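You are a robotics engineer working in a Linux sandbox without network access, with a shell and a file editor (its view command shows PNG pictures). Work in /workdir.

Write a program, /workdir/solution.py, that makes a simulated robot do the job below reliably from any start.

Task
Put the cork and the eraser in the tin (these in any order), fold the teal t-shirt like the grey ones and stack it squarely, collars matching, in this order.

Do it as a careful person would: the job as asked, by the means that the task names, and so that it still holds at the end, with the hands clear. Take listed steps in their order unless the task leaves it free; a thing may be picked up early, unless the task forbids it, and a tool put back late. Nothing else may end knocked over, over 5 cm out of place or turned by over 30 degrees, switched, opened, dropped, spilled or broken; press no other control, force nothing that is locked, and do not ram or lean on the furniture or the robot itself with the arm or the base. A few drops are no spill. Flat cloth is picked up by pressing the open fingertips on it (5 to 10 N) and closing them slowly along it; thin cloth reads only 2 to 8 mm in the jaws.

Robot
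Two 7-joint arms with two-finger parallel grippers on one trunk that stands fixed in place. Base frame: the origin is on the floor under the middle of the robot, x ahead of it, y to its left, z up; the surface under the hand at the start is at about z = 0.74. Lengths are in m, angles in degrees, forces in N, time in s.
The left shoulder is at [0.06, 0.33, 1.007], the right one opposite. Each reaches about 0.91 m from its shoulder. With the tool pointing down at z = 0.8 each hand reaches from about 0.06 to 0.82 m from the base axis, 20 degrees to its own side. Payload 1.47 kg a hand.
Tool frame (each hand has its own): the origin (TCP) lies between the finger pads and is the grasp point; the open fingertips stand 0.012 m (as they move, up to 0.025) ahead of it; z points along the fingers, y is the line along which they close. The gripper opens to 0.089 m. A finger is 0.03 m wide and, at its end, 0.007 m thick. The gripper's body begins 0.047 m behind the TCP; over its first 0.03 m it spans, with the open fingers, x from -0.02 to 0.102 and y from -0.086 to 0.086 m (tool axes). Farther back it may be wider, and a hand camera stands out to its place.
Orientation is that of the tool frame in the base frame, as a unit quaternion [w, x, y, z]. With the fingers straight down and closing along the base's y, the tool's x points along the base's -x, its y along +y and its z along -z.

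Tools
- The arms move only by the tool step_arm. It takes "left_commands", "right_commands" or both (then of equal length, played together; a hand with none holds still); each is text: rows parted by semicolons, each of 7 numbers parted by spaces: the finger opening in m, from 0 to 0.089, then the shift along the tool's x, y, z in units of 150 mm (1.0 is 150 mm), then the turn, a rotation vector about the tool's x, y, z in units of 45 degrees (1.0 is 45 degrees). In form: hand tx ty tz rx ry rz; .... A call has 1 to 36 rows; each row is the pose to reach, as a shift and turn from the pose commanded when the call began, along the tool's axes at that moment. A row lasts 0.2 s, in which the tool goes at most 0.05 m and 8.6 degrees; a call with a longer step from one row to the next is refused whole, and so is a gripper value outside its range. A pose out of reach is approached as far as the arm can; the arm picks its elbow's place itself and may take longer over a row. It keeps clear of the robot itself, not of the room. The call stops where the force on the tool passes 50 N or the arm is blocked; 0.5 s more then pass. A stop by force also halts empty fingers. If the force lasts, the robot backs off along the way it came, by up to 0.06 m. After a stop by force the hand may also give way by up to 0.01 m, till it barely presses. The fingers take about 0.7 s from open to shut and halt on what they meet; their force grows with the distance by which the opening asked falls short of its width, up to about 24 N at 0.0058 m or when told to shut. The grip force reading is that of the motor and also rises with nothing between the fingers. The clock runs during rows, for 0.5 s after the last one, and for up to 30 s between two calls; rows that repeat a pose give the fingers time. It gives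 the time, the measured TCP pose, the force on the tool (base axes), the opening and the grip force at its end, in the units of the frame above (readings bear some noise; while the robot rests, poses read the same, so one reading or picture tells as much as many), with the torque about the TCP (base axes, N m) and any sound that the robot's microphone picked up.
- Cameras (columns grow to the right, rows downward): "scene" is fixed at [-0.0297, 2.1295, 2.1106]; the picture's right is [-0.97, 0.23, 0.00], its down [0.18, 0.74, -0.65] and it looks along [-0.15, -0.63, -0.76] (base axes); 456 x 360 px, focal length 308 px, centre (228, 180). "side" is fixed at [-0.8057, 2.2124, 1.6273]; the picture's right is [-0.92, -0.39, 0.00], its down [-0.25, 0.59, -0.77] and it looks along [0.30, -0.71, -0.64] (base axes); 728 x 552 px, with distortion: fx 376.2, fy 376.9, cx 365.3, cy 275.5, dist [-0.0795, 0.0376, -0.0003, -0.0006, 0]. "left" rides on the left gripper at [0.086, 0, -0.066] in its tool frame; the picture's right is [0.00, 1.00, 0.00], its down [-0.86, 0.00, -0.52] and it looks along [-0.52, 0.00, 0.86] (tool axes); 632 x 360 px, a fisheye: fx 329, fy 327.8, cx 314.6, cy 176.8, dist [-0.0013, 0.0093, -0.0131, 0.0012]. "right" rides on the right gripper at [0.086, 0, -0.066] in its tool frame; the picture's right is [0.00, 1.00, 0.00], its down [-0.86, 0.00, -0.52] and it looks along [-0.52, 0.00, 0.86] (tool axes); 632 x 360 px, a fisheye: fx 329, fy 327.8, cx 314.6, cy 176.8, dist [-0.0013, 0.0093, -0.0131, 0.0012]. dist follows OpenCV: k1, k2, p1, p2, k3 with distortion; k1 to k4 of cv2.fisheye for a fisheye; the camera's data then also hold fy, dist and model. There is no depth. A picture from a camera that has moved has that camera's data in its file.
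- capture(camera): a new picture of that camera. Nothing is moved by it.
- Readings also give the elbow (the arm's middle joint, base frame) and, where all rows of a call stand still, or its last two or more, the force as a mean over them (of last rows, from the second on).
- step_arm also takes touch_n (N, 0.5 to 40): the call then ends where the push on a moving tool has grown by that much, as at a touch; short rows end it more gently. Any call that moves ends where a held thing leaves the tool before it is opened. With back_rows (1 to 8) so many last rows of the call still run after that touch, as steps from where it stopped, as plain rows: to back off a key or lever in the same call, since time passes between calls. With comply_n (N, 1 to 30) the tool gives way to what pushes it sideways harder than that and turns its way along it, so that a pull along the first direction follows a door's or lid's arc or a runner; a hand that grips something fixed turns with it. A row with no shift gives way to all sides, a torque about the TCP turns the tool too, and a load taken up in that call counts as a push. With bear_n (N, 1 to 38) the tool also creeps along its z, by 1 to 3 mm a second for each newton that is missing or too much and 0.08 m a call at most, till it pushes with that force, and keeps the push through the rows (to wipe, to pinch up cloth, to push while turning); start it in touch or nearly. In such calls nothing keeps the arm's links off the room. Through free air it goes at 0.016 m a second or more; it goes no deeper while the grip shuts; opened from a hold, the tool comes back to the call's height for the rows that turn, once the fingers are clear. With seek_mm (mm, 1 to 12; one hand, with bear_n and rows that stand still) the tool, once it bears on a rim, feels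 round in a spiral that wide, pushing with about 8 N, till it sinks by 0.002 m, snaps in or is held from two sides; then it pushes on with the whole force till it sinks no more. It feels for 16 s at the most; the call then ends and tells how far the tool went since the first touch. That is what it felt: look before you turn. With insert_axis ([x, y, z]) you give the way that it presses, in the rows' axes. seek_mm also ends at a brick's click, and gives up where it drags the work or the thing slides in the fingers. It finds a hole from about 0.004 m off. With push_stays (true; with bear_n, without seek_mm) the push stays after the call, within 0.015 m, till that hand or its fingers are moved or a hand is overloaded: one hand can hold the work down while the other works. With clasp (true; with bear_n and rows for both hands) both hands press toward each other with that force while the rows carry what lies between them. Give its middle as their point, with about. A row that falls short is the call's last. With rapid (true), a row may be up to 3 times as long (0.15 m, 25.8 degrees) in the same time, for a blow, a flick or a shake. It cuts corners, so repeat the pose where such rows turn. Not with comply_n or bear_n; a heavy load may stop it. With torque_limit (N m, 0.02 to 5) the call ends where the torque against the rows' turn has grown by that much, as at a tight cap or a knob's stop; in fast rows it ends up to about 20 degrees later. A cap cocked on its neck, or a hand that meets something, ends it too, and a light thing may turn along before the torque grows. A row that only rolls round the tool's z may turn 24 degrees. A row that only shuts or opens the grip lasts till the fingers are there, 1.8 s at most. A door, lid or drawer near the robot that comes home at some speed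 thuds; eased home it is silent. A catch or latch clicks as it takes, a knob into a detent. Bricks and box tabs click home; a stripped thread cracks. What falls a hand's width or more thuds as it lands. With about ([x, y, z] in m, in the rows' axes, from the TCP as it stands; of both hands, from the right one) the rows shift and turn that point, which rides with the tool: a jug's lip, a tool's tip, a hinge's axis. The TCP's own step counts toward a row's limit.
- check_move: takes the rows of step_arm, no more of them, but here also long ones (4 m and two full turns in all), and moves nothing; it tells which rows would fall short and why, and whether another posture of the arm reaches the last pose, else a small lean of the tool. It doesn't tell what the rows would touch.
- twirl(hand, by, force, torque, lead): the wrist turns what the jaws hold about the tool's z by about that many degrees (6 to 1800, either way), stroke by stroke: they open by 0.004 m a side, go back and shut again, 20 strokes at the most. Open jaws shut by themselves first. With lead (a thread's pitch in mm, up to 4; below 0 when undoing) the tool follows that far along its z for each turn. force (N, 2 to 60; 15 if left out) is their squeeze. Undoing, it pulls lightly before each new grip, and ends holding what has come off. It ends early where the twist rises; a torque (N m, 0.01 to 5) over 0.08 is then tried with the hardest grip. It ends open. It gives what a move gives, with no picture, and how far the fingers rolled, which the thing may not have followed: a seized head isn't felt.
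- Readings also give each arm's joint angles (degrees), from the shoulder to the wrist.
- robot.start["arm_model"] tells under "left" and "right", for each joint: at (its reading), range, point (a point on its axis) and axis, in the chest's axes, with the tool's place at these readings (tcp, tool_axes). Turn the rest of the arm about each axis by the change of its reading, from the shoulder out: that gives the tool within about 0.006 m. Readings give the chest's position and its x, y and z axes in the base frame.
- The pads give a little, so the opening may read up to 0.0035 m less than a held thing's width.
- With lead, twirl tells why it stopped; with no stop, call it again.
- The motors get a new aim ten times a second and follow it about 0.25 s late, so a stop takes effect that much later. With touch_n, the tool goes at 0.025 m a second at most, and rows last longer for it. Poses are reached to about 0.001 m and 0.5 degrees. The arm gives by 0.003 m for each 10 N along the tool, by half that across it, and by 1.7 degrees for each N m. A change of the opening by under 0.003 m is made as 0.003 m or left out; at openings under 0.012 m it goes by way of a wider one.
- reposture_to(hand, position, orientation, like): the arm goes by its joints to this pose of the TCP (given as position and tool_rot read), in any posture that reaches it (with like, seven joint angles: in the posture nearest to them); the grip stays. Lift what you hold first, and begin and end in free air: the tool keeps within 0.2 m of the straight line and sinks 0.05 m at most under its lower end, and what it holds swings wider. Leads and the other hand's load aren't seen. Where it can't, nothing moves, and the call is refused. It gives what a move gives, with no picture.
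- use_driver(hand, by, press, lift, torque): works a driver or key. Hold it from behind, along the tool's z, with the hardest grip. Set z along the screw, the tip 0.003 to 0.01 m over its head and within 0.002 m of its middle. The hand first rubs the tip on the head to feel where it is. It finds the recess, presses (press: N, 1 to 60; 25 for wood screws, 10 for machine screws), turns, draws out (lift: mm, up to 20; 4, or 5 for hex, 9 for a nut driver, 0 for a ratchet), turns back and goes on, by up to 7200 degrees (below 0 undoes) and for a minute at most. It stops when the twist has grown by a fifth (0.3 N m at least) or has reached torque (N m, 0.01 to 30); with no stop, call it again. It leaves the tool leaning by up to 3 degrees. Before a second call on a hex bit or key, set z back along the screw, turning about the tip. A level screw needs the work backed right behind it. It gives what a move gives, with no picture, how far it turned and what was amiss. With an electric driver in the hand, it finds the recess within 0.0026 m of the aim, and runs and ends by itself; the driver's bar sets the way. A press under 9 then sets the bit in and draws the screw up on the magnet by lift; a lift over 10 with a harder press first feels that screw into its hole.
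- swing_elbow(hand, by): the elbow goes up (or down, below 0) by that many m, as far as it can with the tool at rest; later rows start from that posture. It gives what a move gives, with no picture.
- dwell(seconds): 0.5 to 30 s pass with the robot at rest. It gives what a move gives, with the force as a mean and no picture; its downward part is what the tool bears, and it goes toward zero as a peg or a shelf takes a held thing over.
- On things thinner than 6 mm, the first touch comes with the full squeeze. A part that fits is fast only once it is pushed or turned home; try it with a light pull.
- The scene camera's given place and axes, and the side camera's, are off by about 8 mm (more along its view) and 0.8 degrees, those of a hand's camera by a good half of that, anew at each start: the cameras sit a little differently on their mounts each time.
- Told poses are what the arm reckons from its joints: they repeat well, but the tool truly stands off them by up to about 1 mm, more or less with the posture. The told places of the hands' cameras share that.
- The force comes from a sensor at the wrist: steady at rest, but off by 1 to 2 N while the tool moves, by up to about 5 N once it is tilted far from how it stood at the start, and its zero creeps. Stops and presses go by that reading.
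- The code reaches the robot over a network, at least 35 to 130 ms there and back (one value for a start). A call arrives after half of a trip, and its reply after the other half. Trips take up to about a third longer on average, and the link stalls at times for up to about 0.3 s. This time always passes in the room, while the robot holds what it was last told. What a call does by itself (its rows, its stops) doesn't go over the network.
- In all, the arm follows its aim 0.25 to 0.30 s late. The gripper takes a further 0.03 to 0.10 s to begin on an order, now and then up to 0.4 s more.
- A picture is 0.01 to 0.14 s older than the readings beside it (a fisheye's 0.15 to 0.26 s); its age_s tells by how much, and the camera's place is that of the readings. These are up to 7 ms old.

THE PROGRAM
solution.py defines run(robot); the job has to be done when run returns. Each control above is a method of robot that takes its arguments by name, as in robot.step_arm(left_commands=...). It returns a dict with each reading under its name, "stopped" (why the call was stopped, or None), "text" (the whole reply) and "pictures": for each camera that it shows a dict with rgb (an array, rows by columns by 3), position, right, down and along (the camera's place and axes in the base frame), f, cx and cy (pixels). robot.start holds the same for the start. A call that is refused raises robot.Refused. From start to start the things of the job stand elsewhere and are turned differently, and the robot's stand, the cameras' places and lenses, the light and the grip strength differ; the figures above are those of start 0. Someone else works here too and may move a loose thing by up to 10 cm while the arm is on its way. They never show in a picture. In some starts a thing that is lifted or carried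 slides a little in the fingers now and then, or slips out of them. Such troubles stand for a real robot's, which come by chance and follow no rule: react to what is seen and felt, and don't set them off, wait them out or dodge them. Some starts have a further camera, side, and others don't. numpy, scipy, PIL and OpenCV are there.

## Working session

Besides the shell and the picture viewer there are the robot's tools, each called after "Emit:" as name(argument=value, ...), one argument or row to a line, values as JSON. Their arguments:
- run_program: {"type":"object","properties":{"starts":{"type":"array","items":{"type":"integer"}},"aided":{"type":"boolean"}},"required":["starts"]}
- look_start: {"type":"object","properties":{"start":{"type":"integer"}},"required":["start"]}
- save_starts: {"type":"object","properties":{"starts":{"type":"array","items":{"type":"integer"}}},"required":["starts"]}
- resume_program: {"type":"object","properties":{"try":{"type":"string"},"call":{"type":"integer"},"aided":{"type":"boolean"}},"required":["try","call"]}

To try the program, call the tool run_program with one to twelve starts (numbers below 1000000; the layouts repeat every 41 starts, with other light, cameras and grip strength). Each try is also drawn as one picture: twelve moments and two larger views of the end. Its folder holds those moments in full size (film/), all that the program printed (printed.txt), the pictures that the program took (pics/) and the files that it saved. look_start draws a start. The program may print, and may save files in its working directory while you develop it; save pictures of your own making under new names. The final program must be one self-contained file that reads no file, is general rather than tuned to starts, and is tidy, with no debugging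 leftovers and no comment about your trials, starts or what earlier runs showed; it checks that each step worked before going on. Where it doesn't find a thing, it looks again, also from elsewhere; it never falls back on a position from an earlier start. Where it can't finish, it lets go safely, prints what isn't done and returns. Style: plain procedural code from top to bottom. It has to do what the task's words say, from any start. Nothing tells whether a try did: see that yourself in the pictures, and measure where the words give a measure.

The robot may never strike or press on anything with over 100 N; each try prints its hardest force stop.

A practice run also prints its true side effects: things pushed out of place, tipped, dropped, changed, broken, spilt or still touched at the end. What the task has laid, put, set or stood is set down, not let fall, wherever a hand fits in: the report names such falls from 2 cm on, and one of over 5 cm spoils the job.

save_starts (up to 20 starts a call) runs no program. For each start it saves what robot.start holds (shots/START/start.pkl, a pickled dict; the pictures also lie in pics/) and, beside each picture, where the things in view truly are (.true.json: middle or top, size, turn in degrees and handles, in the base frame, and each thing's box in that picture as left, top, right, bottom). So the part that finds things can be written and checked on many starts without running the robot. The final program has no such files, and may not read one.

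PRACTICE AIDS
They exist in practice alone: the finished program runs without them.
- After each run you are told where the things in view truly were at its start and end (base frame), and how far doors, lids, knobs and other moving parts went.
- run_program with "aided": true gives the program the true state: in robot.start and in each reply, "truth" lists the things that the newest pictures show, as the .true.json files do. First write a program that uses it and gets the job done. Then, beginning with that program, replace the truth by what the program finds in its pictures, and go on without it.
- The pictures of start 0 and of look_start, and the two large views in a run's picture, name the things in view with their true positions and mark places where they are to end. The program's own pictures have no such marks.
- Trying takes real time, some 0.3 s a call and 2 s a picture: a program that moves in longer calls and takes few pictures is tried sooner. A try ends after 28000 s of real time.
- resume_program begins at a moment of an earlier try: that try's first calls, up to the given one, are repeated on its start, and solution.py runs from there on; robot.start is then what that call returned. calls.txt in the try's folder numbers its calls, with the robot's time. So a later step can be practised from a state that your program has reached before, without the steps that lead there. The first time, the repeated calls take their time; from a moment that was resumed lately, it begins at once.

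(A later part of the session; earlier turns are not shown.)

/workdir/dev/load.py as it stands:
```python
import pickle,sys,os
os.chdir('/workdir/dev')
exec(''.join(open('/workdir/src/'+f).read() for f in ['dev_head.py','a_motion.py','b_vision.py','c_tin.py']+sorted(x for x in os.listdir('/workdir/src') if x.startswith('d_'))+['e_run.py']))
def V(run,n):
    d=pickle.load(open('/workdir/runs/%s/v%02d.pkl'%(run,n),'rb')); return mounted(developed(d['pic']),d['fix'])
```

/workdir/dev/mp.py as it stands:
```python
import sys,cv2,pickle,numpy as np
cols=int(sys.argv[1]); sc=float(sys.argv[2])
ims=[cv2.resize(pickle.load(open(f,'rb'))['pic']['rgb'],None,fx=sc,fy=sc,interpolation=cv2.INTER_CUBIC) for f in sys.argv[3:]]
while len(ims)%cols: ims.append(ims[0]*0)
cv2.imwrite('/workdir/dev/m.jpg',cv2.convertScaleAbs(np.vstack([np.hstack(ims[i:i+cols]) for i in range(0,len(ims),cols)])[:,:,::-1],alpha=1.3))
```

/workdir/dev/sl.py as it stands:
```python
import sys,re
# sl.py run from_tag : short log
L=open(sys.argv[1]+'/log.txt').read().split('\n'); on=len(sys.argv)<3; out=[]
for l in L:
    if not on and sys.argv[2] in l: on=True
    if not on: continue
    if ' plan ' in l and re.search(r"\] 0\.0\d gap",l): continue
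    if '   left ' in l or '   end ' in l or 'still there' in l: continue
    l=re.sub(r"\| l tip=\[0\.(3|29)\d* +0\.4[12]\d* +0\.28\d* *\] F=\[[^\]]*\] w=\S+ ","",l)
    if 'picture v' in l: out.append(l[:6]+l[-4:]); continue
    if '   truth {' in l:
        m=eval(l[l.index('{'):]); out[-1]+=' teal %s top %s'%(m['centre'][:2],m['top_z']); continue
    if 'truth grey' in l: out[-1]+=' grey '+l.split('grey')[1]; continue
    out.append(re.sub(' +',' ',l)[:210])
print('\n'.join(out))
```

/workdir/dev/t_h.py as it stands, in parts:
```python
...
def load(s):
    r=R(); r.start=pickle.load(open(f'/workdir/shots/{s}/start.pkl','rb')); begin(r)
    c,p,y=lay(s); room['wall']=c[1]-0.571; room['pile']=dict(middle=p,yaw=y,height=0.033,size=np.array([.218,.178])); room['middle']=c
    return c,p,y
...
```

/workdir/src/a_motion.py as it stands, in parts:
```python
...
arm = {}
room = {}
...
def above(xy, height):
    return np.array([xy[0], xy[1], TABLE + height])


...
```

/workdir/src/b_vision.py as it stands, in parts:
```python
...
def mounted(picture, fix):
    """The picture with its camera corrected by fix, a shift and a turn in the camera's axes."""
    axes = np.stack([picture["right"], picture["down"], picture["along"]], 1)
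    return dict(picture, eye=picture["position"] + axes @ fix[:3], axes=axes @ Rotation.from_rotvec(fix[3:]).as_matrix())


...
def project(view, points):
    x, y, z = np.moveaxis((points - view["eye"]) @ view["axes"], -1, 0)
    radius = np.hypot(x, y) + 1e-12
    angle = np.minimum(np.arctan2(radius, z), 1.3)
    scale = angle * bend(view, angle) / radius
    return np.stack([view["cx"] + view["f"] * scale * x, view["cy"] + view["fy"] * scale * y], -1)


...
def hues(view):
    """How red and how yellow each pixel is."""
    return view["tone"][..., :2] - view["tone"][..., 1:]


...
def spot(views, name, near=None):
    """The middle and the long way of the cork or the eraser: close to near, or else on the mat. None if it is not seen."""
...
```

Emit:
run_program(
  starts=[158,317,509,853,1389,1928,2417,2939],
)

```text
start 158: the program ran to its end; ended at 47 s after 29 calls; force stops 0; side effects: none; picture: runs/047_start158/film.png
truly, at the start (base frame, m): cork middle [0.349, -0.299, 0.757], turned -104.0 degrees; tin top [0.664, -0.41, 0.744], turned -96.0 degrees; eraser middle [0.277, 0.258, 0.748], turned 140.0 degrees; teal t-shirt middle [0.471, -0.03, 0.742], its own corners (two of the hem, then the upper outer ends) [[0.24, -0.196, 0.742], [0.239, 0.137, 0.742], [0.586, 0.223, 0.743], [0.586, -0.282, 0.743]], the middle of its top edge [0.674, -0.03, 0.742], 100% lying open; folded grey t-shirt middle [0.438, -0.457, 0.771], turned -93.0 degrees; folded grey t-shirt middle [0.448, -0.456, 0.75], turned -95.0 degrees; tin middle [0.664, -0.41, 0.75], turned -96.0 degrees; palette middle [0.343, 0.333, 0.749], turned -90.0 degrees; model cradle middle [0.436, 0.36, 0.747], turned -90.0 degrees; coal store middle [0.532,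 0.39, 0.774], turned -90.0 degrees; thimble cup middle [0.27, 0.331, 0.753], turned -90.0 degrees; wooden painting handle middle [0.348, 0.403, 0.768], turned -90.0 degrees
truly, at the end (base frame, m): cork middle [0.349, -0.299, 0.757], turned -104.0 degrees; tin top [0.664, -0.41, 0.744], turned -96.0 degrees; eraser middle [0.277, 0.258, 0.748], turned 140.0 degrees; teal t-shirt middle [0.471, -0.03, 0.742], its own corners (two of the hem, then the upper outer ends) [[0.24, -0.196, 0.742], [0.239, 0.137, 0.742], [0.586, 0.223, 0.743], [0.586, -0.282, 0.743]], the middle of its top edge [0.674, -0.03, 0.742], 100% lying open; wooden painting handle middle [0.348, 0.403, 0.768], turned -90.0 degrees; thimble cup middle [0.27, 0.393, 0.753], turned -90.0 degrees; purple brush middle [0.324, 0.516, 0.756], turned 1.0 degrees; thimble cup middle [0.27, 0.331, 0.753], turned -90.0 degrees; palette middle [0.343, 0.333, 0.749], turned -90.0 degrees; drip tray middle [0.265, 0.529, 0.746], turned -90.0 degrees; folded grey t-shirt middle [0.438, -0.457, 0.771], turned -93.0 degrees; model cradle middle [0.436, 0.36, 0.747], turned -90.0 degrees; folded grey t-shirt middle [0.448, -0.456, 0.75], turned -95.0 degrees; coal store middle [0.532, 0.39, 0.774], turned -90.0 degrees; red round brush middle [0.282, 0.722, 0.756], turned 1.0 degrees; red round brush middle [0.324, 0.722, 0.756], turned 1.0 degrees
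Stopped, as the arms do not reach the place. Not done: put the cork in the tin; put the eraser in the tin; fold the teal t-shirt; stack it on the grey ones.

start 317: the program crashed; ended at 304 s after 165 calls; force stops 0; side effects: pressed on wallx- with the arm or base; picture: runs/047_start317/film.png
truly, at the start (base frame, m): cork middle [0.266, -0.164, 0.757], turned -95.0 degrees; tin top [0.647, -0.295, 0.744], turned -103.0 degrees; eraser middle [0.405, 0.318, 0.748], turned -56.0 degrees; teal t-shirt middle [0.471, 0.07, 0.742], its own corners (two of the hem, then the upper outer ends) [[0.24, -0.096, 0.742], [0.239, 0.237, 0.742], [0.586, 0.323, 0.743], [0.586, -0.182, 0.743]], the middle of its top edge [0.674, 0.07, 0.742], 100% lying open; folded grey t-shirt middle [0.355, -0.31, 0.771], turned -97.0 degrees; folded grey t-shirt middle [0.365, -0.314, 0.75], turned -100.0 degrees; palette middle [0.343, 0.433, 0.749], turned -90.0 degrees; model cradle middle [0.436, 0.46, 0.747], turned -90.0 degrees; tin middle [0.647, -0.295, 0.75], turned -103.0 degrees; thimble cup middle [0.27, 0.431, 0.753], turned -90.0 degrees; coal store middle [0.532, 0.49, 0.774], turned -90.0 degrees; wooden painting handle middle [0.348, 0.503, 0.768], turned -90.0 degrees; thimble cup middle [0.27, 0.493, 0.753], turned -90.0 degrees
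truly, at the end (base frame, m): cork middle [0.645, -0.324, 0.761], turned -122.0 degrees; tin top [0.648, -0.295, 0.744], turned -103.0 degrees; eraser middle [0.657, -0.266, 0.752], turned -174.0 degrees; teal t-shirt middle [0.345, -0.312, 0.794], its own corners (two of the hem, then the upper outer ends) [[0.439, -0.3, 0.791], [0.428, -0.354, 0.791], [0.369, -0.29, 0.806], [0.375, -0.267, 0.803]], the middle of its top edge [0.452, -0.323, 0.784], 27% lying open; folded grey t-shirt middle [0.355, -0.31, 0.771], turned -97.0 degrees; folded grey t-shirt middle [0.365, -0.314, 0.75], turned -100.0 degrees; tin middle [0.648, -0.295, 0.75], turned -103.0 degrees
Traceback (most recent call last):
  File "solution.py", line 1263, in run
    if not to_do: look(robot, room["pile"]["middle"], -270, 0.22, 45)  #DEV
                  ~~~~^^^^^^^^^^^^^^^^^^^^^^^^^^^^^^^^^^^^^^^^^^^^^^^
  File "solution.py", line 401, in look
    get_ready(robot, ways)
    ~~~~~~~~~^^^^^^^^^^^^^
  File "solution.py", line 326, in get_ready
    raise Stuck("the arms do not reach the place")
<run_path>.Stuck: the arms do not reach the place

start 509: the program ran to its end; ended at 362 s after 186 calls; force stops 0; side effects: none; picture: runs/047_start509/film.png
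truly, at the start (base frame, m): cork middle [0.369, -0.204, 0.757], turned 112.0 degrees; tin top [0.724, -0.339, 0.744], turned -77.0 degrees; eraser middle [0.496, 0.338, 0.748], turned 33.0 degrees; teal t-shirt middle [0.571, 0.07, 0.742], its own corners (two of the hem, then the upper outer ends) [[0.34, -0.097, 0.742], [0.34, 0.236, 0.742], [0.686, 0.322, 0.743], [0.686, -0.182, 0.743]], the middle of its top edge [0.774, 0.07, 0.742], 100% lying open; coal store middle [0.632, 0.49, 0.774], turned -90.0 degrees; model cradle middle [0.536, 0.46, 0.747], turned -90.0 degrees; palette middle [0.443, 0.433, 0.749], turned -90.0 degrees; folded grey t-shirt middle [0.5, -0.368, 0.771], turned -89.0 degrees; wooden painting handle middle [0.448, 0.503, 0.768], turned -90.0 degrees; thimble cup middle [0.37, 0.431, 0.753], turned -90.0 degrees; folded grey t-shirt middle [0.51, -0.364, 0.75], turned -91.0 degrees; thimble cup middle [0.37, 0.493, 0.753], turned -90.0 degrees
truly, at the end (base frame, m): cork middle [0.731, -0.371, 0.761], turned 87.0 degrees; tin top [0.724, -0.339, 0.744], turned -77.0 degrees; eraser middle [0.718, -0.302, 0.752], turned 2.0 degrees; teal t-shirt middle [0.495, -0.367, 0.793], its own corners (two of the hem, then the upper outer ends) [[0.595, -0.328, 0.792], [0.591, -0.421, 0.791], [0.535, -0.333, 0.804], [0.519, -0.316, 0.803]], the middle of its top edge [0.601, -0.351, 0.79], 30% lying open; thimble cup middle [0.37, 0.431, 0.753], turned -90.0 degrees; folded grey t-shirt middle [0.5, -0.368, 0.771], turned -89.0 degrees; thimble cup middle [0.37, 0.493, 0.753], turned -90.0 degrees; folded grey t-shirt middle [0.51, -0.364, 0.75], turned -91.0 degrees; wooden painting handle middle [0.448, 0.503, 0.768], turned -90.0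 degrees; palette middle [0.443, 0.433, 0.749], turned -90.0 degrees; drip tray middle [0.365, 0.629, 0.746], turned -90.0 degrees; purple brush middle [0.424, 0.616, 0.756], turned 1.0 degrees; model cradle middle [0.536, 0.46, 0.747], turned -90.0 degrees; coal store middle [0.632, 0.49, 0.774], turned -90.0 degrees

start 853: the program ran to its end; ended at 56 s after 32 calls; force stops 0; side effects: none; picture: runs/047_start853/film.png
truly, at the start (base frame, m): cork middle [0.25, -0.122, 0.757], turned -76.0 degrees; tin top [0.684, -0.305, 0.744], turned -74.0 degrees; eraser middle [0.307, 0.276, 0.748], turned -16.0 degrees; teal t-shirt middle [0.471, 0.07, 0.742], its own corners (two of the hem, then the upper outer ends) [[0.24, -0.096, 0.742], [0.239, 0.237, 0.742], [0.586, 0.323, 0.743], [0.586, -0.182, 0.743]], the middle of its top edge [0.674, 0.07, 0.742], 100% lying open; folded grey t-shirt middle [0.408, -0.339, 0.771], turned -100.0 degrees; folded grey t-shirt middle [0.418, -0.342, 0.75], turned -102.0 degrees; palette middle [0.343, 0.433, 0.749], turned -90.0 degrees; model cradle middle [0.436, 0.46, 0.747], turned -90.0 degrees; thimble cup middle [0.27, 0.431, 0.753], turned -90.0 degrees; tin middle [0.684, -0.305, 0.75], turned -74.0 degrees; coal store middle [0.532, 0.49, 0.774], turned -90.0 degrees; wooden painting handle middle [0.348, 0.503, 0.768], turned -90.0 degrees; thimble cup middle [0.27, 0.493, 0.753], turned -90.0 degrees
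truly, at the end (base frame, m): cork middle [0.25, -0.122, 0.757], turned -76.0 degrees; tin top [0.684, -0.305, 0.744], turned -74.0 degrees; eraser middle [0.307, 0.276, 0.748], turned -16.0 degrees; teal t-shirt middle [0.471, 0.07, 0.742], its own corners (two of the hem, then the upper outer ends) [[0.24, -0.096, 0.742], [0.239, 0.237, 0.742], [0.586, 0.323, 0.743], [0.586, -0.182, 0.743]], the middle of its top edge [0.674, 0.07, 0.742], 100% lying open; folded grey t-shirt middle [0.408, -0.339, 0.771], turned -100.0 degrees; folded grey t-shirt middle [0.418, -0.342, 0.75], turned -102.0 degrees; thimble cup middle [0.27, 0.431, 0.753], turned -90.0 degrees; wooden painting handle middle [0.348, 0.503, 0.768], turned -90.0 degrees; palette middle [0.343, 0.433, 0.749], turned -90.0 degrees; thimble cup middle [0.27, 0.493, 0.753], turned -90.0 degrees; model cradle middle [0.436, 0.46, 0.747], turned -90.0 degrees; purple brush middle [0.324, 0.616, 0.756], turned 1.0 degrees; coal store middle [0.532, 0.49, 0.774], turned -90.0 degrees; drip tray middle [0.265, 0.629, 0.746], turned -90.0 degrees; tin middle [0.684, -0.305, 0.75], turned -74.0 degrees
Stopped, as the arms do not reach the place. Not done: put the cork in the tin; put the eraser in the tin; fold the teal t-shirt; stack it on the grey ones.

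start 1389: the program ran to its end; ended at 94 s after 52 calls; force stops 0; side effects: none; picture: runs/047_start1389/film.png
truly, at the start (base frame, m): cork middle [0.327, -0.202, 0.757], turned -60.0 degrees; tin top [0.728, -0.319, 0.744], turned -98.0 degrees; eraser middle [0.278, 0.307, 0.748], turned 116.0 degrees; teal t-shirt middle [0.471, 0.07, 0.742], its own corners (two of the hem, then the upper outer ends) [[0.24, -0.096, 0.742], [0.239, 0.237, 0.742], [0.586, 0.323, 0.743], [0.586, -0.182, 0.743]], the middle of its top edge [0.674, 0.07, 0.742], 100% lying open; folded grey t-shirt middle [0.495, -0.34, 0.771], turned -89.0 degrees; folded grey t-shirt middle [0.505, -0.335, 0.75], turned -91.0 degrees; palette middle [0.343, 0.433, 0.749], turned -90.0 degrees; model cradle middle [0.436, 0.46, 0.747], turned -90.0 degrees; thimble cup middle [0.27, 0.431, 0.753], turned -90.0 degrees; coal store middle [0.532, 0.49, 0.774], turned -90.0 degrees
truly, at the end (base frame, m): cork middle [0.725, -0.355, 0.761], turned -101.0 degrees; tin top [0.728, -0.319, 0.744], turned -98.0 degrees; eraser middle [0.278, 0.307, 0.748], turned 116.0 degrees; teal t-shirt middle [0.471, 0.07, 0.742], its own corners (two of the hem, then the upper outer ends) [[0.24, -0.096, 0.742], [0.239, 0.237, 0.742], [0.586, 0.323, 0.743], [0.586, -0.182, 0.743]], the middle of its top edge [0.674, 0.07, 0.742], 100% lying open; thimble cup middle [0.27, 0.431, 0.753], turned -90.0 degrees; wooden painting handle middle [0.348, 0.503, 0.768], turned -90.0 degrees; folded grey t-shirt middle [0.495, -0.34, 0.771], turned -89.0 degrees; palette middle [0.343, 0.433, 0.749], turned -90.0 degrees; thimble cup middle [0.27, 0.493, 0.753], turned -90.0 degrees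; folded grey t-shirt middle [0.505, -0.335, 0.75], turned -91.0 degrees; model cradle middle [0.436, 0.46, 0.747], turned -90.0 degrees; purple brush middle [0.324, 0.616, 0.756], turned 1.0 degrees; coal store middle [0.532, 0.49, 0.774], turned -90.0 degrees; drip tray middle [0.265, 0.629, 0.746], turned -90.0 degrees
Stopped, as the arms do not reach the place. Not done: put the eraser in the tin; fold the teal t-shirt; stack it on the grey ones.

start 1928: the program ran to its end; ended at 340 s after 183 calls; force stops 0; side effects: none; picture: runs/047_start1928/film.png
truly, at the start (base frame, m): cork middle [0.355, -0.184, 0.757], turned -100.0 degrees; tin top [0.757, -0.277, 0.744], turned -104.0 degrees; eraser middle [0.3, 0.3, 0.748], turned -71.0 degrees; teal t-shirt middle [0.521, 0.07, 0.742], its own corners (two of the hem, then the upper outer ends) [[0.29, -0.096, 0.742], [0.289, 0.237, 0.742], [0.636, 0.323, 0.743], [0.636, -0.182, 0.743]], the middle of its top edge [0.724, 0.07, 0.742], 100% lying open; folded grey t-shirt middle [0.465, -0.333, 0.771], turned -91.0 degrees; folded grey t-shirt middle [0.475, -0.331, 0.75], turned -94.0 degrees; tin middle [0.757, -0.277, 0.75], turned -104.0 degrees; palette middle [0.393, 0.433, 0.749], turned -90.0 degrees; thimble cup middle [0.32, 0.431, 0.753], turned -90.0 degrees; model cradle middle [0.486, 0.46, 0.747], turned -90.0 degrees; wooden painting handle middle [0.398, 0.503, 0.768], turned -90.0 degrees; thimble cup middle [0.32, 0.493, 0.753], turned -90.0 degrees; coal store middle [0.582, 0.49, 0.774], turned -90.0 degrees
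truly, at the end (base frame, m): cork middle [0.75, -0.309, 0.761], turned -123.0 degrees; tin top [0.757, -0.277, 0.744], turned -104.0 degrees; eraser middle [0.762, -0.24, 0.752], turned -172.0 degrees; teal t-shirt middle [0.458, -0.33, 0.793], its own corners (two of the hem, then the upper outer ends) [[0.553, -0.298, 0.792], [0.546, -0.369, 0.789], [0.482, -0.289, 0.796], [0.481, -0.321, 0.805]], the middle of its top edge [0.566, -0.328, 0.784], 29% lying open; folded grey t-shirt middle [0.465, -0.333, 0.771], turned -91.0 degrees; thimble cup middle [0.32, 0.431, 0.753], turned -90.0 degrees; folded grey t-shirt middle [0.475, -0.331, 0.75], turned -94.0 degrees; thimble cup middle [0.32, 0.493, 0.753], turned -90.0 degrees; wooden painting handle middle [0.398, 0.503, 0.768], turned -90.0 degrees; palette middle [0.393, 0.433, 0.749], turned -90.0 degrees; model cradle middle [0.486, 0.46, 0.747], turned -90.0 degrees; purple brush middle [0.374, 0.616, 0.756], turned 1.0 degrees; drip tray middle [0.315, 0.629, 0.746], turned -90.0 degrees; coal store middle [0.582, 0.49, 0.774], turned -90.0 degrees

start 2417: the program ran to its end; ended at 51 s after 31 calls; force stops 0; side effects: none; picture: runs/047_start2417/film.png
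truly, at the start (base frame, m): cork middle [0.461, -0.204, 0.757], turned -60.0 degrees; tin top [0.641, -0.286, 0.744], turned -81.0 degrees; eraser middle [0.299, 0.362, 0.748], turned -112.0 degrees; teal t-shirt middle [0.471, 0.07, 0.742], its own corners (two of the hem, then the upper outer ends) [[0.24, -0.096, 0.742], [0.239, 0.237, 0.742], [0.586, 0.323, 0.743], [0.586, -0.182, 0.743]], the middle of its top edge [0.674, 0.07, 0.742], 100% lying open; tin middle [0.641, -0.286, 0.75], turned -81.0 degrees; folded grey t-shirt middle [0.37, -0.356, 0.771], turned -93.0 degrees; folded grey t-shirt middle [0.38, -0.356, 0.75], turned -95.0 degrees; model cradle middle [0.436, 0.46, 0.747], turned -90.0 degrees; coal store middle [0.532, 0.49, 0.774], turned -90.0 degrees; palette middle [0.343, 0.433, 0.749], turned -90.0 degrees; thimble cup middle [0.27, 0.431, 0.753], turned -90.0 degrees; wooden painting handle middle [0.348, 0.503, 0.768], turned -90.0 degrees; thimble cup middle [0.27, 0.493, 0.753], turned -90.0 degrees
truly, at the end (base frame, m): cork middle [0.654, -0.315, 0.761], turned -77.0 degrees; tin top [0.641, -0.286, 0.744], turned -81.0 degrees; eraser middle [0.299, 0.362, 0.748], turned -112.0 degrees; teal t-shirt middle [0.471, 0.07, 0.742], its own corners (two of the hem, then the upper outer ends) [[0.24, -0.096, 0.742], [0.239, 0.237, 0.742], [0.586, 0.323, 0.743], [0.586, -0.182, 0.743]], the middle of its top edge [0.674, 0.07, 0.742], 100% lying open; folded grey t-shirt middle [0.37, -0.356, 0.771], turned -93.0 degrees; folded grey t-shirt middle [0.38, -0.356, 0.75], turned -95.0 degrees; thimble cup middle [0.27, 0.431, 0.753], turned -90.0 degrees; wooden painting handle middle [0.348, 0.503, 0.768], turned -90.0 degrees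; palette middle [0.343, 0.433, 0.749], turned -90.0 degrees; thimble cup middle [0.27, 0.493, 0.753], turned -90.0 degrees; model cradle middle [0.436, 0.46, 0.747], turned -90.0 degrees; purple brush middle [0.324, 0.616, 0.756], turned 1.0 degrees; coal store middle [0.532, 0.49, 0.774], turned -90.0 degrees; drip tray middle [0.265, 0.629, 0.746], turned -90.0 degrees; tin middle [0.641, -0.286, 0.75], turned -81.0 degrees
Stopped, as the arms do not reach the place. Not done: put the eraser in the tin; fold the teal t-shirt; stack it on the grey ones.

start 2939: the program ran to its end; ended at 343 s after 184 calls; force stops 0; side effects: none; picture: runs/047_start2939/film.png
truly, at the start (base frame, m): cork middle [0.357, -0.219, 0.757], turned -106.0 degrees; tin top [0.714, -0.365, 0.744], turned -112.0 degrees; eraser middle [0.362, 0.3, 0.748], turned 27.0 degrees; teal t-shirt middle [0.521, 0.02, 0.742], its own corners (two of the hem, then the upper outer ends) [[0.29, -0.147, 0.742], [0.29, 0.186, 0.742], [0.636, 0.272, 0.743], [0.636, -0.232, 0.743]], the middle of its top edge [0.724, 0.02, 0.742], 100% lying open; folded grey t-shirt middle [0.42, -0.388, 0.771], turned -82.0 degrees; folded grey t-shirt middle [0.431, -0.378, 0.75], turned -84.0 degrees; palette middle [0.393, 0.383, 0.749], turned -90.0 degrees; thimble cup middle [0.32, 0.381, 0.753], turned -90.0 degrees; model cradle middle [0.486, 0.41, 0.747], turned -90.0 degrees; wooden painting handle middle [0.398, 0.453, 0.768], turned -90.0 degrees; coal store middle [0.582, 0.44, 0.774], turned -90.0 degrees; thimble cup middle [0.32, 0.443, 0.753], turned -90.0 degrees
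truly, at the end (base frame, m): cork middle [0.703, -0.391, 0.761], turned -131.0 degrees; tin top [0.714, -0.365, 0.744], turned -112.0 degrees; eraser middle [0.725, -0.329, 0.752], turned 0.0 degrees; teal t-shirt middle [0.414, -0.388, 0.793], its own corners (two of the hem, then the upper outer ends) [[0.507, -0.34, 0.792], [0.505, -0.403, 0.79], [0.427, -0.34, 0.803], [0.425, -0.342, 0.8]], the middle of its top edge [0.521, -0.37, 0.788], 28% lying open; folded grey t-shirt middle [0.42, -0.388, 0.771], turned -82.0 degrees; thimble cup middle [0.32, 0.443, 0.753], turned -90.0 degrees; thimble cup middle [0.32, 0.381, 0.753], turned -90.0 degrees; wooden painting handle middle [0.398, 0.453, 0.768], turned -90.0 degrees; folded grey t-shirt middle [0.431, -0.378, 0.75], turned -84.0 degrees; palette middle [0.393, 0.383, 0.749], turned -90.0 degrees; purple brush middle [0.374, 0.566, 0.756], turned 1.0 degrees; drip tray middle [0.315, 0.579, 0.746], turned -90.0 degrees; model cradle middle [0.486, 0.41, 0.747], turned -90.0 degrees; coal store middle [0.582, 0.44, 0.774], turned -90.0 degrees
```

```bash
cd /workdir; python3 dev/rep.py
```

```text
047_start158 hover 4 grips 0 pinches 0 slides 0 | w  | len  OFF  top []
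      43.5 plan ['right'] inf gap 0.526 wall 0.080 faults 0.00 0.00
047_start317 hover 2 grips 2 pinches 5 slides 1 | w 330 258 259 179 178 176 183 | len 0.2237 OFF  [-0.001  -0.0029] -1.6 top []
      120.1 plan ['right'] 1.04 gap 0.279 wall 0.072 faults 0.00 1.04
      123.9 plan ['right'] 1.31 gap 0.285 wall 0.054 faults 0.00 1.31
      123.9 swing right 1.31 low 0.122 0.051 0.104 wall 0.054
      284.3 refused left it found no way there; nothing moved
      295.1 !! the right forearm leant on something, up to 65 N
      295.1 play ended: short 0.0329 stopped in row 7 (right hand): the arm was blocked (forearm on something outside); the commanded pose is now the measured one
      298.8 !! the right forearm leant on something, up to 87 N
      298.8 play ended: short 0.0755 stopped in row 3 (right hand): the arm was blocked (forearm on something outside); the commanded pose is now the measured one
      298.8 refused left it found no way there; nothing moved
      302.8 refused left it found no way there; nothing moved
      302.8 plan ['right'] 1.82 gap -0.026 wall 0.111 faults 0.00 0.00
      302.8 refused left it found no way there; nothing moved
      302.8 plan ['right'] 1.82 gap -0.026 wall 0.111 faults 0.00 0.00
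      302.8 refused right it found no way there; nothing moved
      302.8 refused left it found no way there; nothing moved
047_start509 hover 2 grips 2 pinches 5 slides 3 | w 331 257 259 182 182 192 186 186 203 | len 0.2227 OFF  [ 0.0027 -0.0018] 3.6 top []
      26.6 plan ['right'] 1.79 gap 0.478 wall 0.008 faults 0.00 1.79
047_start853 hover 1 grips 0 pinches 0 slides 0 | w  | len  OFF  top []
      52.4 plan ['right'] inf gap 0.511 wall 0.041 faults 0.00 0.00
047_start1389 hover 2 grips 2 pinches 0 slides 0 | w  | len  OFF  top []
      36.0 !! the right forearm leant on something, up to 39 N
      36.0 play ended: short 0.2644 stopped in row 11 (right hand): the arm was blocked (forearm on something outside); the commanded pose is now the measured one
      37.0 !! the right forearm leant on something, up to 28 N
      37.0 play ended: short 0.2025 stopped in row 2 (right hand): the arm was blocked (forearm on something outside); the commanded pose is now the measured one
      42.8 !! the right forearm leant on something, up to 29 N
      58.0 plan ['right'] 0.63 gap 0.422 wall 0.109 faults 0.00 0.63
      89.6 plan ['right'] 1.28 gap -0.008 wall 0.087 faults 0.00 0.00
      89.6 plan ['right'] 1.28 gap -0.008 wall 0.087 faults 0.00 0.00
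      89.6 refused right it found no way there; nothing moved
      89.6 swing right 0.07 low 0.122 0.098 0.122 wall 0.039
047_start1928 hover 2 grips 2 pinches 5 slides 3 | w 331 255 257 184 185 182 179 178 188 | len 0.2193 OFF  [ 0.0004 -0.0023] -1.6 top []
      24.5 plan ['right'] 0.98 gap 0.454 wall 0.016 faults 0.00 0.98
      48.3 plan ['right'] 0.93 gap 0.004 wall 0.093 faults 0.00 0.00
      48.3 plan ['right'] 0.93 gap 0.004 wall 0.093 faults 0.00 0.00
047_start2417 hover 1 grips 1 pinches 0 slides 0 | w  | len  OFF  top []
      47.2 plan ['right'] 1.91 gap -0.029 wall 0.083 faults 0.00 0.00
      47.2 plan ['right'] 1.91 gap -0.029 wall 0.083 faults 0.00 0.00
      47.2 refused right it found no way there; nothing moved
047_start2939 hover 2 grips 2 pinches 5 slides 3 | w 331 255 255 184 184 182 181 181 187 | len 0.2191 OFF  [ 0.0028 -0.0008] -1.5 top []
      47.4 plan ['right'] 0.51 gap 0.018 wall 0.100 faults 0.00 0.00
      114.6 plan ['right'] 0.83 gap 0.348 wall 0.084 faults 0.00 0.83
```

View /workdir/dev/m.jpg

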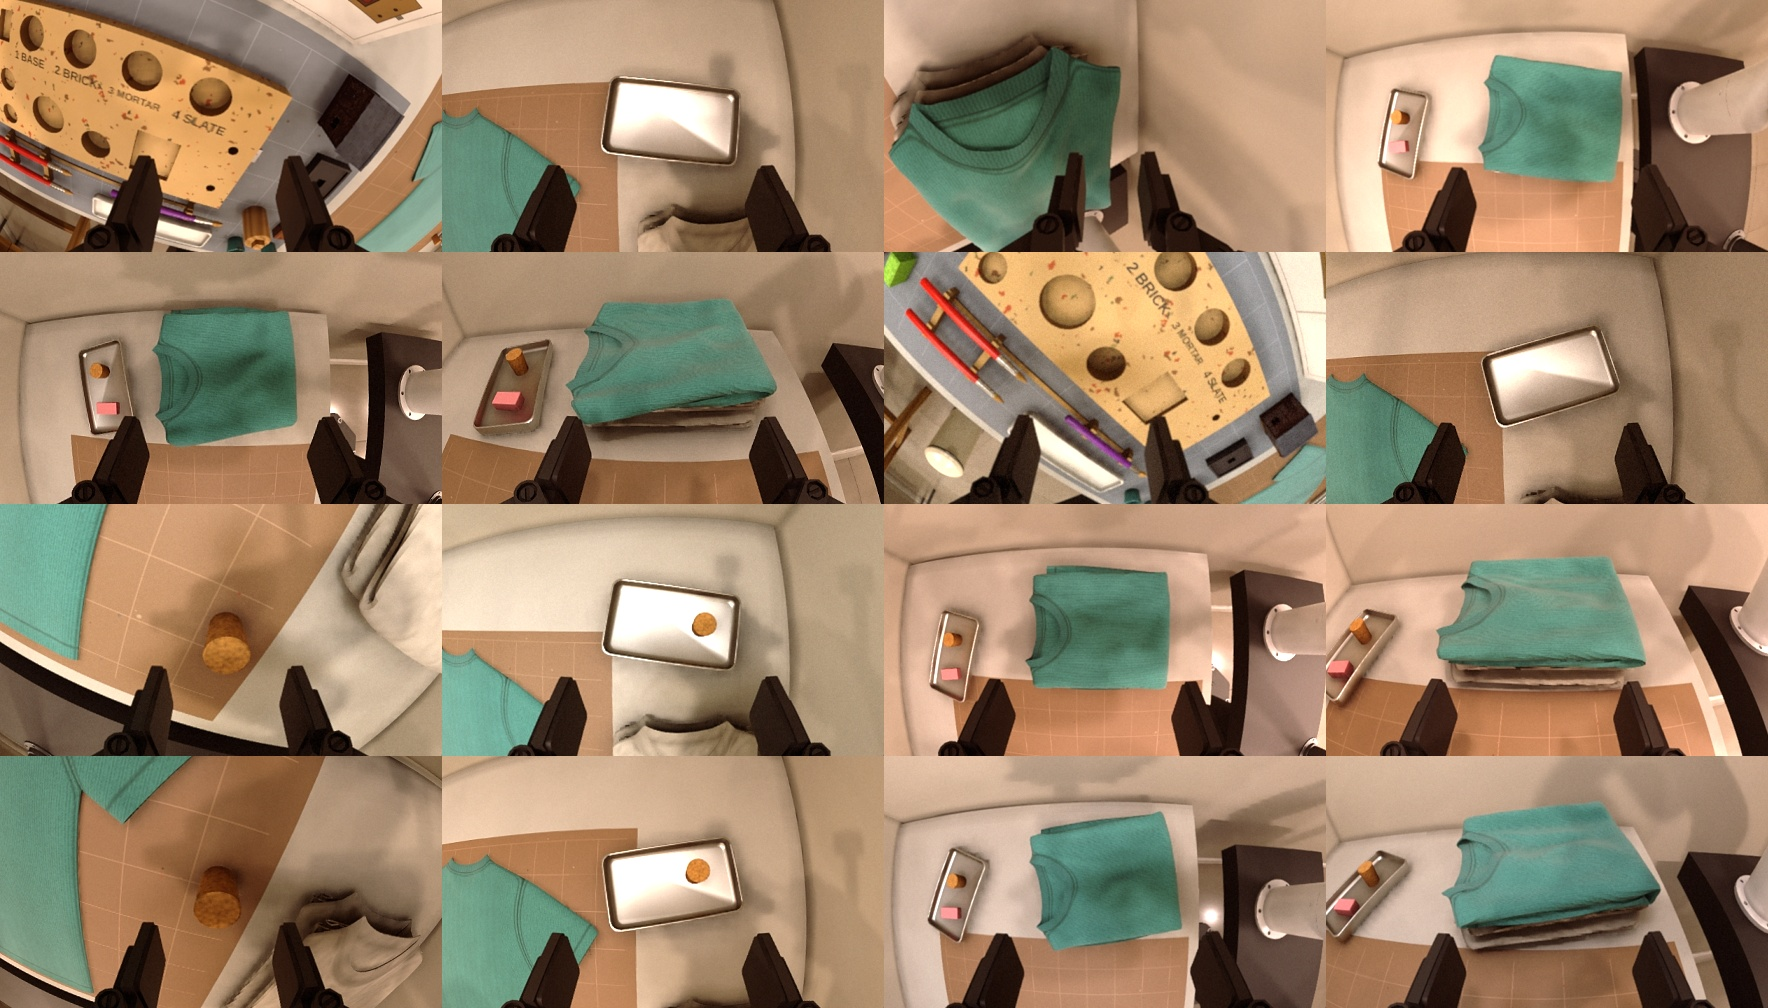

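```bash
cd /workdir; for s in 158 853 1389 2417; do echo "== $s"; python3 dev/sl.py runs/047_start$s "survey" | grep -v "swing.* 0.00 low\|^ *[0-9.]* *v[0-9]*$\|changed by as much" | sed "s/array//g; s/'score'.*//; s/\([0-9]\.[0-9][0-9][0-9]\)[0-9]*/\1/g" | cut -c1-170; done
```

```text
== 158
 18.6 survey [ 0.463 -0.025] -0.600 {'middle': ([ 0.437, -0.456]), 'yaw': -1.485, 'height': 0.032, 'size': ([0.218, 0.178]), 
 18.6 == checkpoint survey
 25.0 tin {'middle': ([ 0.666, -0.404]), 'yaw': 84, 
 30.8 hover cork [0.394 0.623] {'middle': ([0.492, 0.517]), 'yaw': 10.571, 'rank': 0.880} pitch 0 opening 0.06
 34.2 hover cork [0.492 0.517] {'middle': ([0.390, 0.619]), 'yaw': 68.896, 'rank': 1.118} pitch 0 opening 0.06
 36.8 hover cork [0.390 0.619] {'middle': ([0.493, 0.517]), 'yaw': 14.569, 'rank': 0.888} pitch 0 opening 0.06
 39.3 hover cork [0.493 0.517] {'middle': ([0.39 , 0.619]), 'yaw': 68.728, 'rank': 1.084} pitch 0 opening 0.06
 43.5 tin {'middle': ([ 0.665, -0.403]), 'yaw': 84, 
 43.5 after carry cork False None
 43.5 plan ['right'] inf gap 0.526 wall 0.080 faults 0.00 0.00

== 853
 17.9 survey [0.462 0.074] -0.501 {'middle': ([ 0.409, -0.338]), 'yaw': -8.712, 'height': 0.033, 'size': ([0.218, 0.178]), 
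 17.9 == checkpoint survey
 42.3 tin {'middle': ([ 0.681, -0.304]), 'yaw': 108, 
 48.0 hover cork [0.394 0.724] None pitch 0 opening 0.06
 52.4 tin {'middle': ([ 0.687, -0.302]), 'yaw': 108, 
 52.4 after carry cork False None
 52.4 plan ['right'] inf gap 0.511 wall 0.041 faults 0.00 0.00

== 1389
 17.7 survey [0.462 0.072] -0.499 {'middle': ([ 0.494, -0.339]), 'yaw': 2.723, 'height': 0.028, 'size': ([0.221, 0.180]), 
 17.7 == checkpoint survey
 24.1 tin {'middle': ([ 0.726, -0.311]), 'yaw': 84, 
 28.2 hover cork [ 0.326 -0.203] {'middle': ([ 0.324, -0.202]), 'yaw': 25.401, 'rank': 2.149} pitch 0 opening 0.06
 29.4 low {'middle': ([ 0.323, -0.203]), 'yaw': 24.575, 'rank': 2.132}
 33.2 gripped 0.027
 36.0 !! the right forearm leant on something, up to 39 N
 36.0 play ended: short 0.264 stopped in row 11 (right hand): the arm was blocked (forearm on something outside); the commanded pose is now the measured one
 37.0 !! the right forearm leant on something, up to 28 N
 37.0 play ended: short 0.202 stopped in row 2 (right hand): the arm was blocked (forearm on something outside); the commanded pose is now the measured one
 42.8 !! the right forearm leant on something, up to 29 N
 50.9 set down at -0.004
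 58.0 tin {'middle': ([ 0.724, -0.319]), 'yaw': 84, 
 58.0 after carry cork False None
 58.0 plan ['right'] 0.63 gap 0.422 wall 0.109 faults 0.00 0.63
 68.2 hover cork [ 0.327 -0.201] {'middle': ([ 0.324 , -0.203]), 'yaw': 25.893, 'rank': 2.112} pitch 0 opening 0.06
 69.5 low {'middle': ([ 0.323, -0.205]), 'yaw': 11.303, 'rank': 2.021}
 73.3 gripped 0.027
 82.4 set down at -0.000
 89.6 tin {'middle': ([ 0.727, -0.313 ]), 'yaw': 84, 
 89.6 after carry cork True {'middle': ([ 0.728, -0.356]), 'yaw': 90.080, 'rank': 1.103}
 89.6 plan ['right'] 1.28 gap -0.008 wall 0.087 faults 0.00 0.00
 89.6 plan ['right'] 1.28 gap -0.008 wall 0.087 faults 0.00 0.00
 89.6 refused right it found no way there; nothing moved
 89.6 swing right 0.07 low 0.122 0.098 0.122 wall 0.039

== 2417
 17.2 survey [0.460 0.074] -0.501 {'middle': ([ 0.371, -0.355]), 'yaw': -1.689, 'height': 0.030, 'size': ([0.220, 0.180]), 
 17.2 == checkpoint survey
 23.4 tin {'middle': ([ 0.643, -0.280]), 'yaw': 100, 
 23.4 plan ['right'] 0.15 gap 0.500 wall 0.036 faults 0.00 0.15
 27.1 hover cork [ 0.461 -0.203] {'middle': ([ 0.458, -0.205]), 'yaw': 17.347, 'rank': 2.217} pitch 0 opening 0.06
 28.2 low {'middle': ([ 0.457, -0.203]), 'yaw': 20.686, 'rank': 2.142}
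 32.3 gripped 0.026
 39.3 set down at 0.000
 47.2 tin {'middle': ([ 0.642, -0.282]), 'yaw': 100, 
 47.2 after carry cork True {'middle': ([ 0.656, -0.317]), 'yaw': 179.178, 'rank': 1.200}
 47.2 plan ['right'] 1.91 gap -0.029 wall 0.083 faults 0.00 0.00
 47.2 plan ['right'] 1.91 gap -0.029 wall 0.083 faults 0.00 0.00
 47.2 refused right it found no way there; nothing moved
```

```bash
cd /workdir; python3 dev/sl.py runs/047_start317 "checkpoint staged" | cut -c1-170 | head -24; python3 - <<'E'
import json,glob,numpy as np
for s in range(41):
    T=[]
    for f in glob.glob(f'/workdir/shots/{s}/pics/*.true.json'): T+=json.load(open(f))['things']
    g=lambda n:[t for t in T if n in t['name']]
    o=[]
    for n in ('teal','cork','eraser','tin'):
        t=[t for t in g(n) if t['name'].startswith(n)]
        o.append('%s %s'%(n[0],np.round(t[0].get('centre',t[0].get('top'))[:2],2).tolist()) if t else n[0]+' ?')
    print(s,*o,end=' |\n' if s%2 else ' | ')
E
```

```text
 254.7 == checkpoint staged
 254.7 haul 44 0.02 (14, 12) 0.0
 254.7 swing right 0.00 low 0.122 0.102 0.102 wall 0.058
 257.9 swing left 0.00 low 0.122 0.102 0.102 wall 0.464
 259.9 v27
 266.4 pressed | l tip=[ 0.3599 -0.0012 0.0077] F=[-1.5 0.5 5.3] w=0.0543 | r tip=[ 0.4712 -0.0791 0.0073] F=[-1.2 -1. 5.7] w=0.0543
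 269.1 pinched | l tip=[0.3772 0.0177 0.009 ] F=[-0.6 -2.5 5.9] w=0.0073 | r tip=[ 0.4874 -0.0573 0.0087] F=[-1. -0.9 6.1] w=0.0092
 275.8 hauled 25 | l tip=[ 0.2735 -0.3406 0.0612] F=[2.9 0.1 1.5] w=0.0068 | r tip=[ 0.4117 -0.3618 0.0593] F=[-1.5 0.5 1.6] w=0.0084
 275.8 v28
 280.6 stroked | l tip=[ 0.2637 -0.3332 0.1269] F=[ 0.1 0. -0.4] w=0.0297 | r tip=[ 0.4201 -0.3658 0.1297] F=[ 0.4 -0.3 0.4] w=0.0304
 280.6 v29
 284.3 swing left 0.00 low 0.122 0.122 0.122 wall 0.457
 284.3 refused left it found no way there; nothing moved
 287.4 patted | l tip=[ 0.2646 -0.0232 0.2071] F=[ 0.5 -0.2 -0.5] w=0.0297 | r tip=[ 0.41 -0.3848 0.0561] F=[-0.4 1.2 4.4] w=0.0205
 291.2 patted | l tip=[ 0.2646 -0.0232 0.2071] F=[ 0.4 0. -0.4] w=0.0297 | r tip=[ 0.3452 -0.379 0.0565] F=[0.3 0.6 3.9] w=0.0200
 295.1 !! the right forearm leant on something, up to 65 N
 295.1 play ended: short 0.0329 stopped in row 7 (right hand): the arm was blocked (forearm on something outside); the commanded pose is now the measured one
 295.1 patted | l tip=[ 0.2646 -0.0233 0.2071] F=[ 0.3 -0.1 -0.4] w=0.0297 | r tip=[ 0.2856 -0.3729 0.0883] F=[ 0.6 -0.1 0.4] w=0.0200
 298.8 !! the right forearm leant on something, up to 87 N
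 298.8 play ended: short 0.0755 stopped in row 3 (right hand): the arm was blocked (forearm on something outside); the commanded pose is now the measured one
 298.8 == checkpoint drawn
 298.8 swing left 0.00 low 0.122 0.122 0.122 wall 0.457
 298.8 refused left it found no way there; nothing moved
 298.8 swing right 0.00 low 0.118 0.118 0.122 wall -0.012
0 t [0.52, 0.02] c [0.4, -0.2] e [0.35, 0.25] t [0.75, -0.32] | 1 t [0.52, 0.07] c [0.36, -0.18] e [0.3, 0.3] t [0.76, -0.28] |
2 t [0.52, 0.02] c [0.5, -0.22] e [0.41, 0.32] t [0.7, -0.35] | 3 t [0.52, 0.02] c [0.42, -0.22] e [0.44, 0.24] t [0.72, -0.37] |
4 t [0.47, 0.07] c [0.37, -0.19] e [0.45, 0.34] t [0.69, -0.26] | 5 t [0.52, 0.02] c [0.49, -0.25] e [0.38, 0.26] t [0.7, -0.35] |
6 t [0.47, 0.02] c [0.47, -0.18] e [0.38, 0.22] t [0.65, -0.39] | 7 t [0.57, 0.02] c [0.39, -0.22] e [0.42, 0.31] t [0.76, -0.4] |
8 t [0.52, 0.02] c [0.33, -0.19] e [0.43, 0.25] t [0.68, -0.42] | 9 t [0.52, 0.07] c [0.51, -0.21] e [0.35, 0.35] t [0.74, -0.34] |
10 t [0.52, 0.07] c [0.48, -0.2] e [0.36, 0.32] t [0.79, -0.32] | 11 t [0.47, 0.07] c [0.32, -0.17] e [0.43, 0.35] t [0.65, -0.26] |
12 t [0.47, 0.07] c [0.39, -0.18] e [0.33, 0.3] t [0.75, -0.3] | 13 t [0.47, 0.07] c [0.28, -0.15] e [0.35, 0.27] t [0.68, -0.33] |
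14 t [0.47, 0.07] c [0.26, -0.12] e [0.32, 0.28] t [0.69, -0.3] | 15 t [0.52, 0.07] c [0.44, -0.16] e [0.43, 0.35] t [0.8, -0.28] |
16 t [0.47, 0.02] c [0.32, -0.22] e [0.39, 0.24] t [0.69, -0.37] | 17 t [0.57, 0.07] c [0.37, -0.2] e [0.5, 0.34] t [0.72, -0.34] |
18 t [0.47, 0.07] c [0.29, -0.18] e [0.4, 0.35] t [0.68, -0.31] | 19 t [0.47, -0.03] c [0.48, -0.31] e [0.45, 0.24] t [0.66, -0.45] |
20 t [0.47, 0.07] c [0.42, -0.12] e [0.26, 0.27] t [0.7, -0.29] | 21 t [0.52, 0.02] c [0.37, -0.23] e [0.52, 0.26] t [0.73, -0.4] |
22 t [0.52, 0.02] c [0.38, -0.21] e [0.53, 0.27] t [0.7, -0.36] | 23 t [0.52, 0.07] c [0.46, -0.14] e [0.34, 0.34] t [0.72, -0.34] |
24 t [0.47, 0.07] c [0.4, -0.18] e [0.24, 0.3] t [0.71, -0.26] | 25 t [0.52, 0.02] c [0.4, -0.17] e [0.3, 0.33] t [0.72, -0.32] |
26 t [0.47, 0.07] c [0.45, -0.17] e [0.38, 0.31] t [0.68, -0.35] | 27 t [0.57, 0.02] c [0.44, -0.18] e [0.45, 0.24] t [0.72, -0.33] |
28 t [0.52, 0.02] c [0.36, -0.22] e [0.36, 0.3] t [0.71, -0.36] | 29 t [0.52, 0.02] c [0.38, -0.23] e [0.51, 0.34] t [0.7, -0.39] |
30 t [0.47, 0.07] c [0.27, -0.16] e [0.4, 0.32] t [0.65, -0.3] | 31 t [0.47, 0.07] c [0.32, -0.17] e [0.44, 0.33] t [0.72, -0.29] |
32 t [0.52, 0.07] c [0.34, -0.16] e [0.37, 0.29] t [0.74, -0.33] | 33 t [0.47, 0.07] c [0.25, -0.12] e [0.31, 0.28] t [0.68, -0.3] |
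34 t [0.47, 0.07] c [0.3, -0.22] e [0.35, 0.35] t [0.64, -0.35] | 35 t [0.47, -0.03] c [0.35, -0.3] e [0.28, 0.26] t [0.66, -0.41] |
36 t [0.47, 0.07] c [0.33, -0.2] e [0.28, 0.31] t [0.73, -0.32] | 37 t [0.47, 0.07] c [0.26, -0.21] e [0.27, 0.29] t [0.7, -0.33] |
38 t [0.52, 0.07] c [0.36, -0.2] e [0.37, 0.33] t [0.78, -0.29] | 39 t [0.47, 0.07] c [0.46, -0.2] e [0.3, 0.36] t [0.64, -0.29] |
40 t [0.52, 0.02] c [0.44, -0.23] e [0.31, 0.26] t [0.72, -0.38] | 
```

```bash
cd /workdir; cat > dev/t_s.py <<'E'
exec(open('/workdir/dev/load.py').read())
def log(*a): pass
out=[]
for run,xy in (('047_start158',(0.349,-0.299)),('047_start853',(0.25,-0.122))):
    a,r=pickle.load(open('/workdir/runs/%s/state_survey.pkl'%run,'rb')); arm.update(a); room.update(r)
    for n in range(1,9):
        v=mounted(V(run,n),arm['right']['fix']); px=project(v,above(xy,0.018)); 
        if not (0<px[0]<632 and 0<px[1]<360): continue
        i,j=int(px[1]),int(px[0]); h=hues(v)[i,j]-room['mat']
        print(run,n,px.round(),h,spot([v],'cork',None))
        im=cv2.copyMakeBorder(v['rgb'],50,50,50,50,0)[i:i+100,j:j+100]; out.append(cv2.resize(im,None,fx=2,fy=2))
cv2.imwrite('/workdir/dev/m.jpg',np.hstack(out)[:,:,::-1])
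E
python3 dev/t_s.py | cut -c1-200
```

```text
047_start158 2 [523. 274.] [0.2722 0.6398] {'middle': array([0.3946, 0.6239]), 'yaw': 1.3496785163879395, 'rank': 0.7378994884896914}
047_start158 3 [421. 247.] [0.1428 0.493 ] {'middle': array([ 0.3453, -0.2987]), 'yaw': 177.6986312866211, 'rank': 0.43442780914842266}
047_start158 4 [371. 328.] [0.1476 0.5204] {'middle': array([ 0.3452, -0.2961]), 'yaw': 91.4669725894928, 'rank': 0.4791966753239174}
047_start158 5 [462. 318.] [nan nan] None
047_start158 8 [621. 341.] [0.2861 0.4935] {'middle': array([0.3874, 0.6195]), 'yaw': 68.5823974609375, 'rank': 0.9583333333333334}
047_start853 2 [411. 347.] [0.0672 0.2561] None
047_start853 3 [480. 300.] [nan nan] None
047_start853 5 [504. 356.] [nan nan] None
047_start853 6 [445. 247.] [nan nan] None
047_start853 8 [466. 282.] [nan nan] None
```

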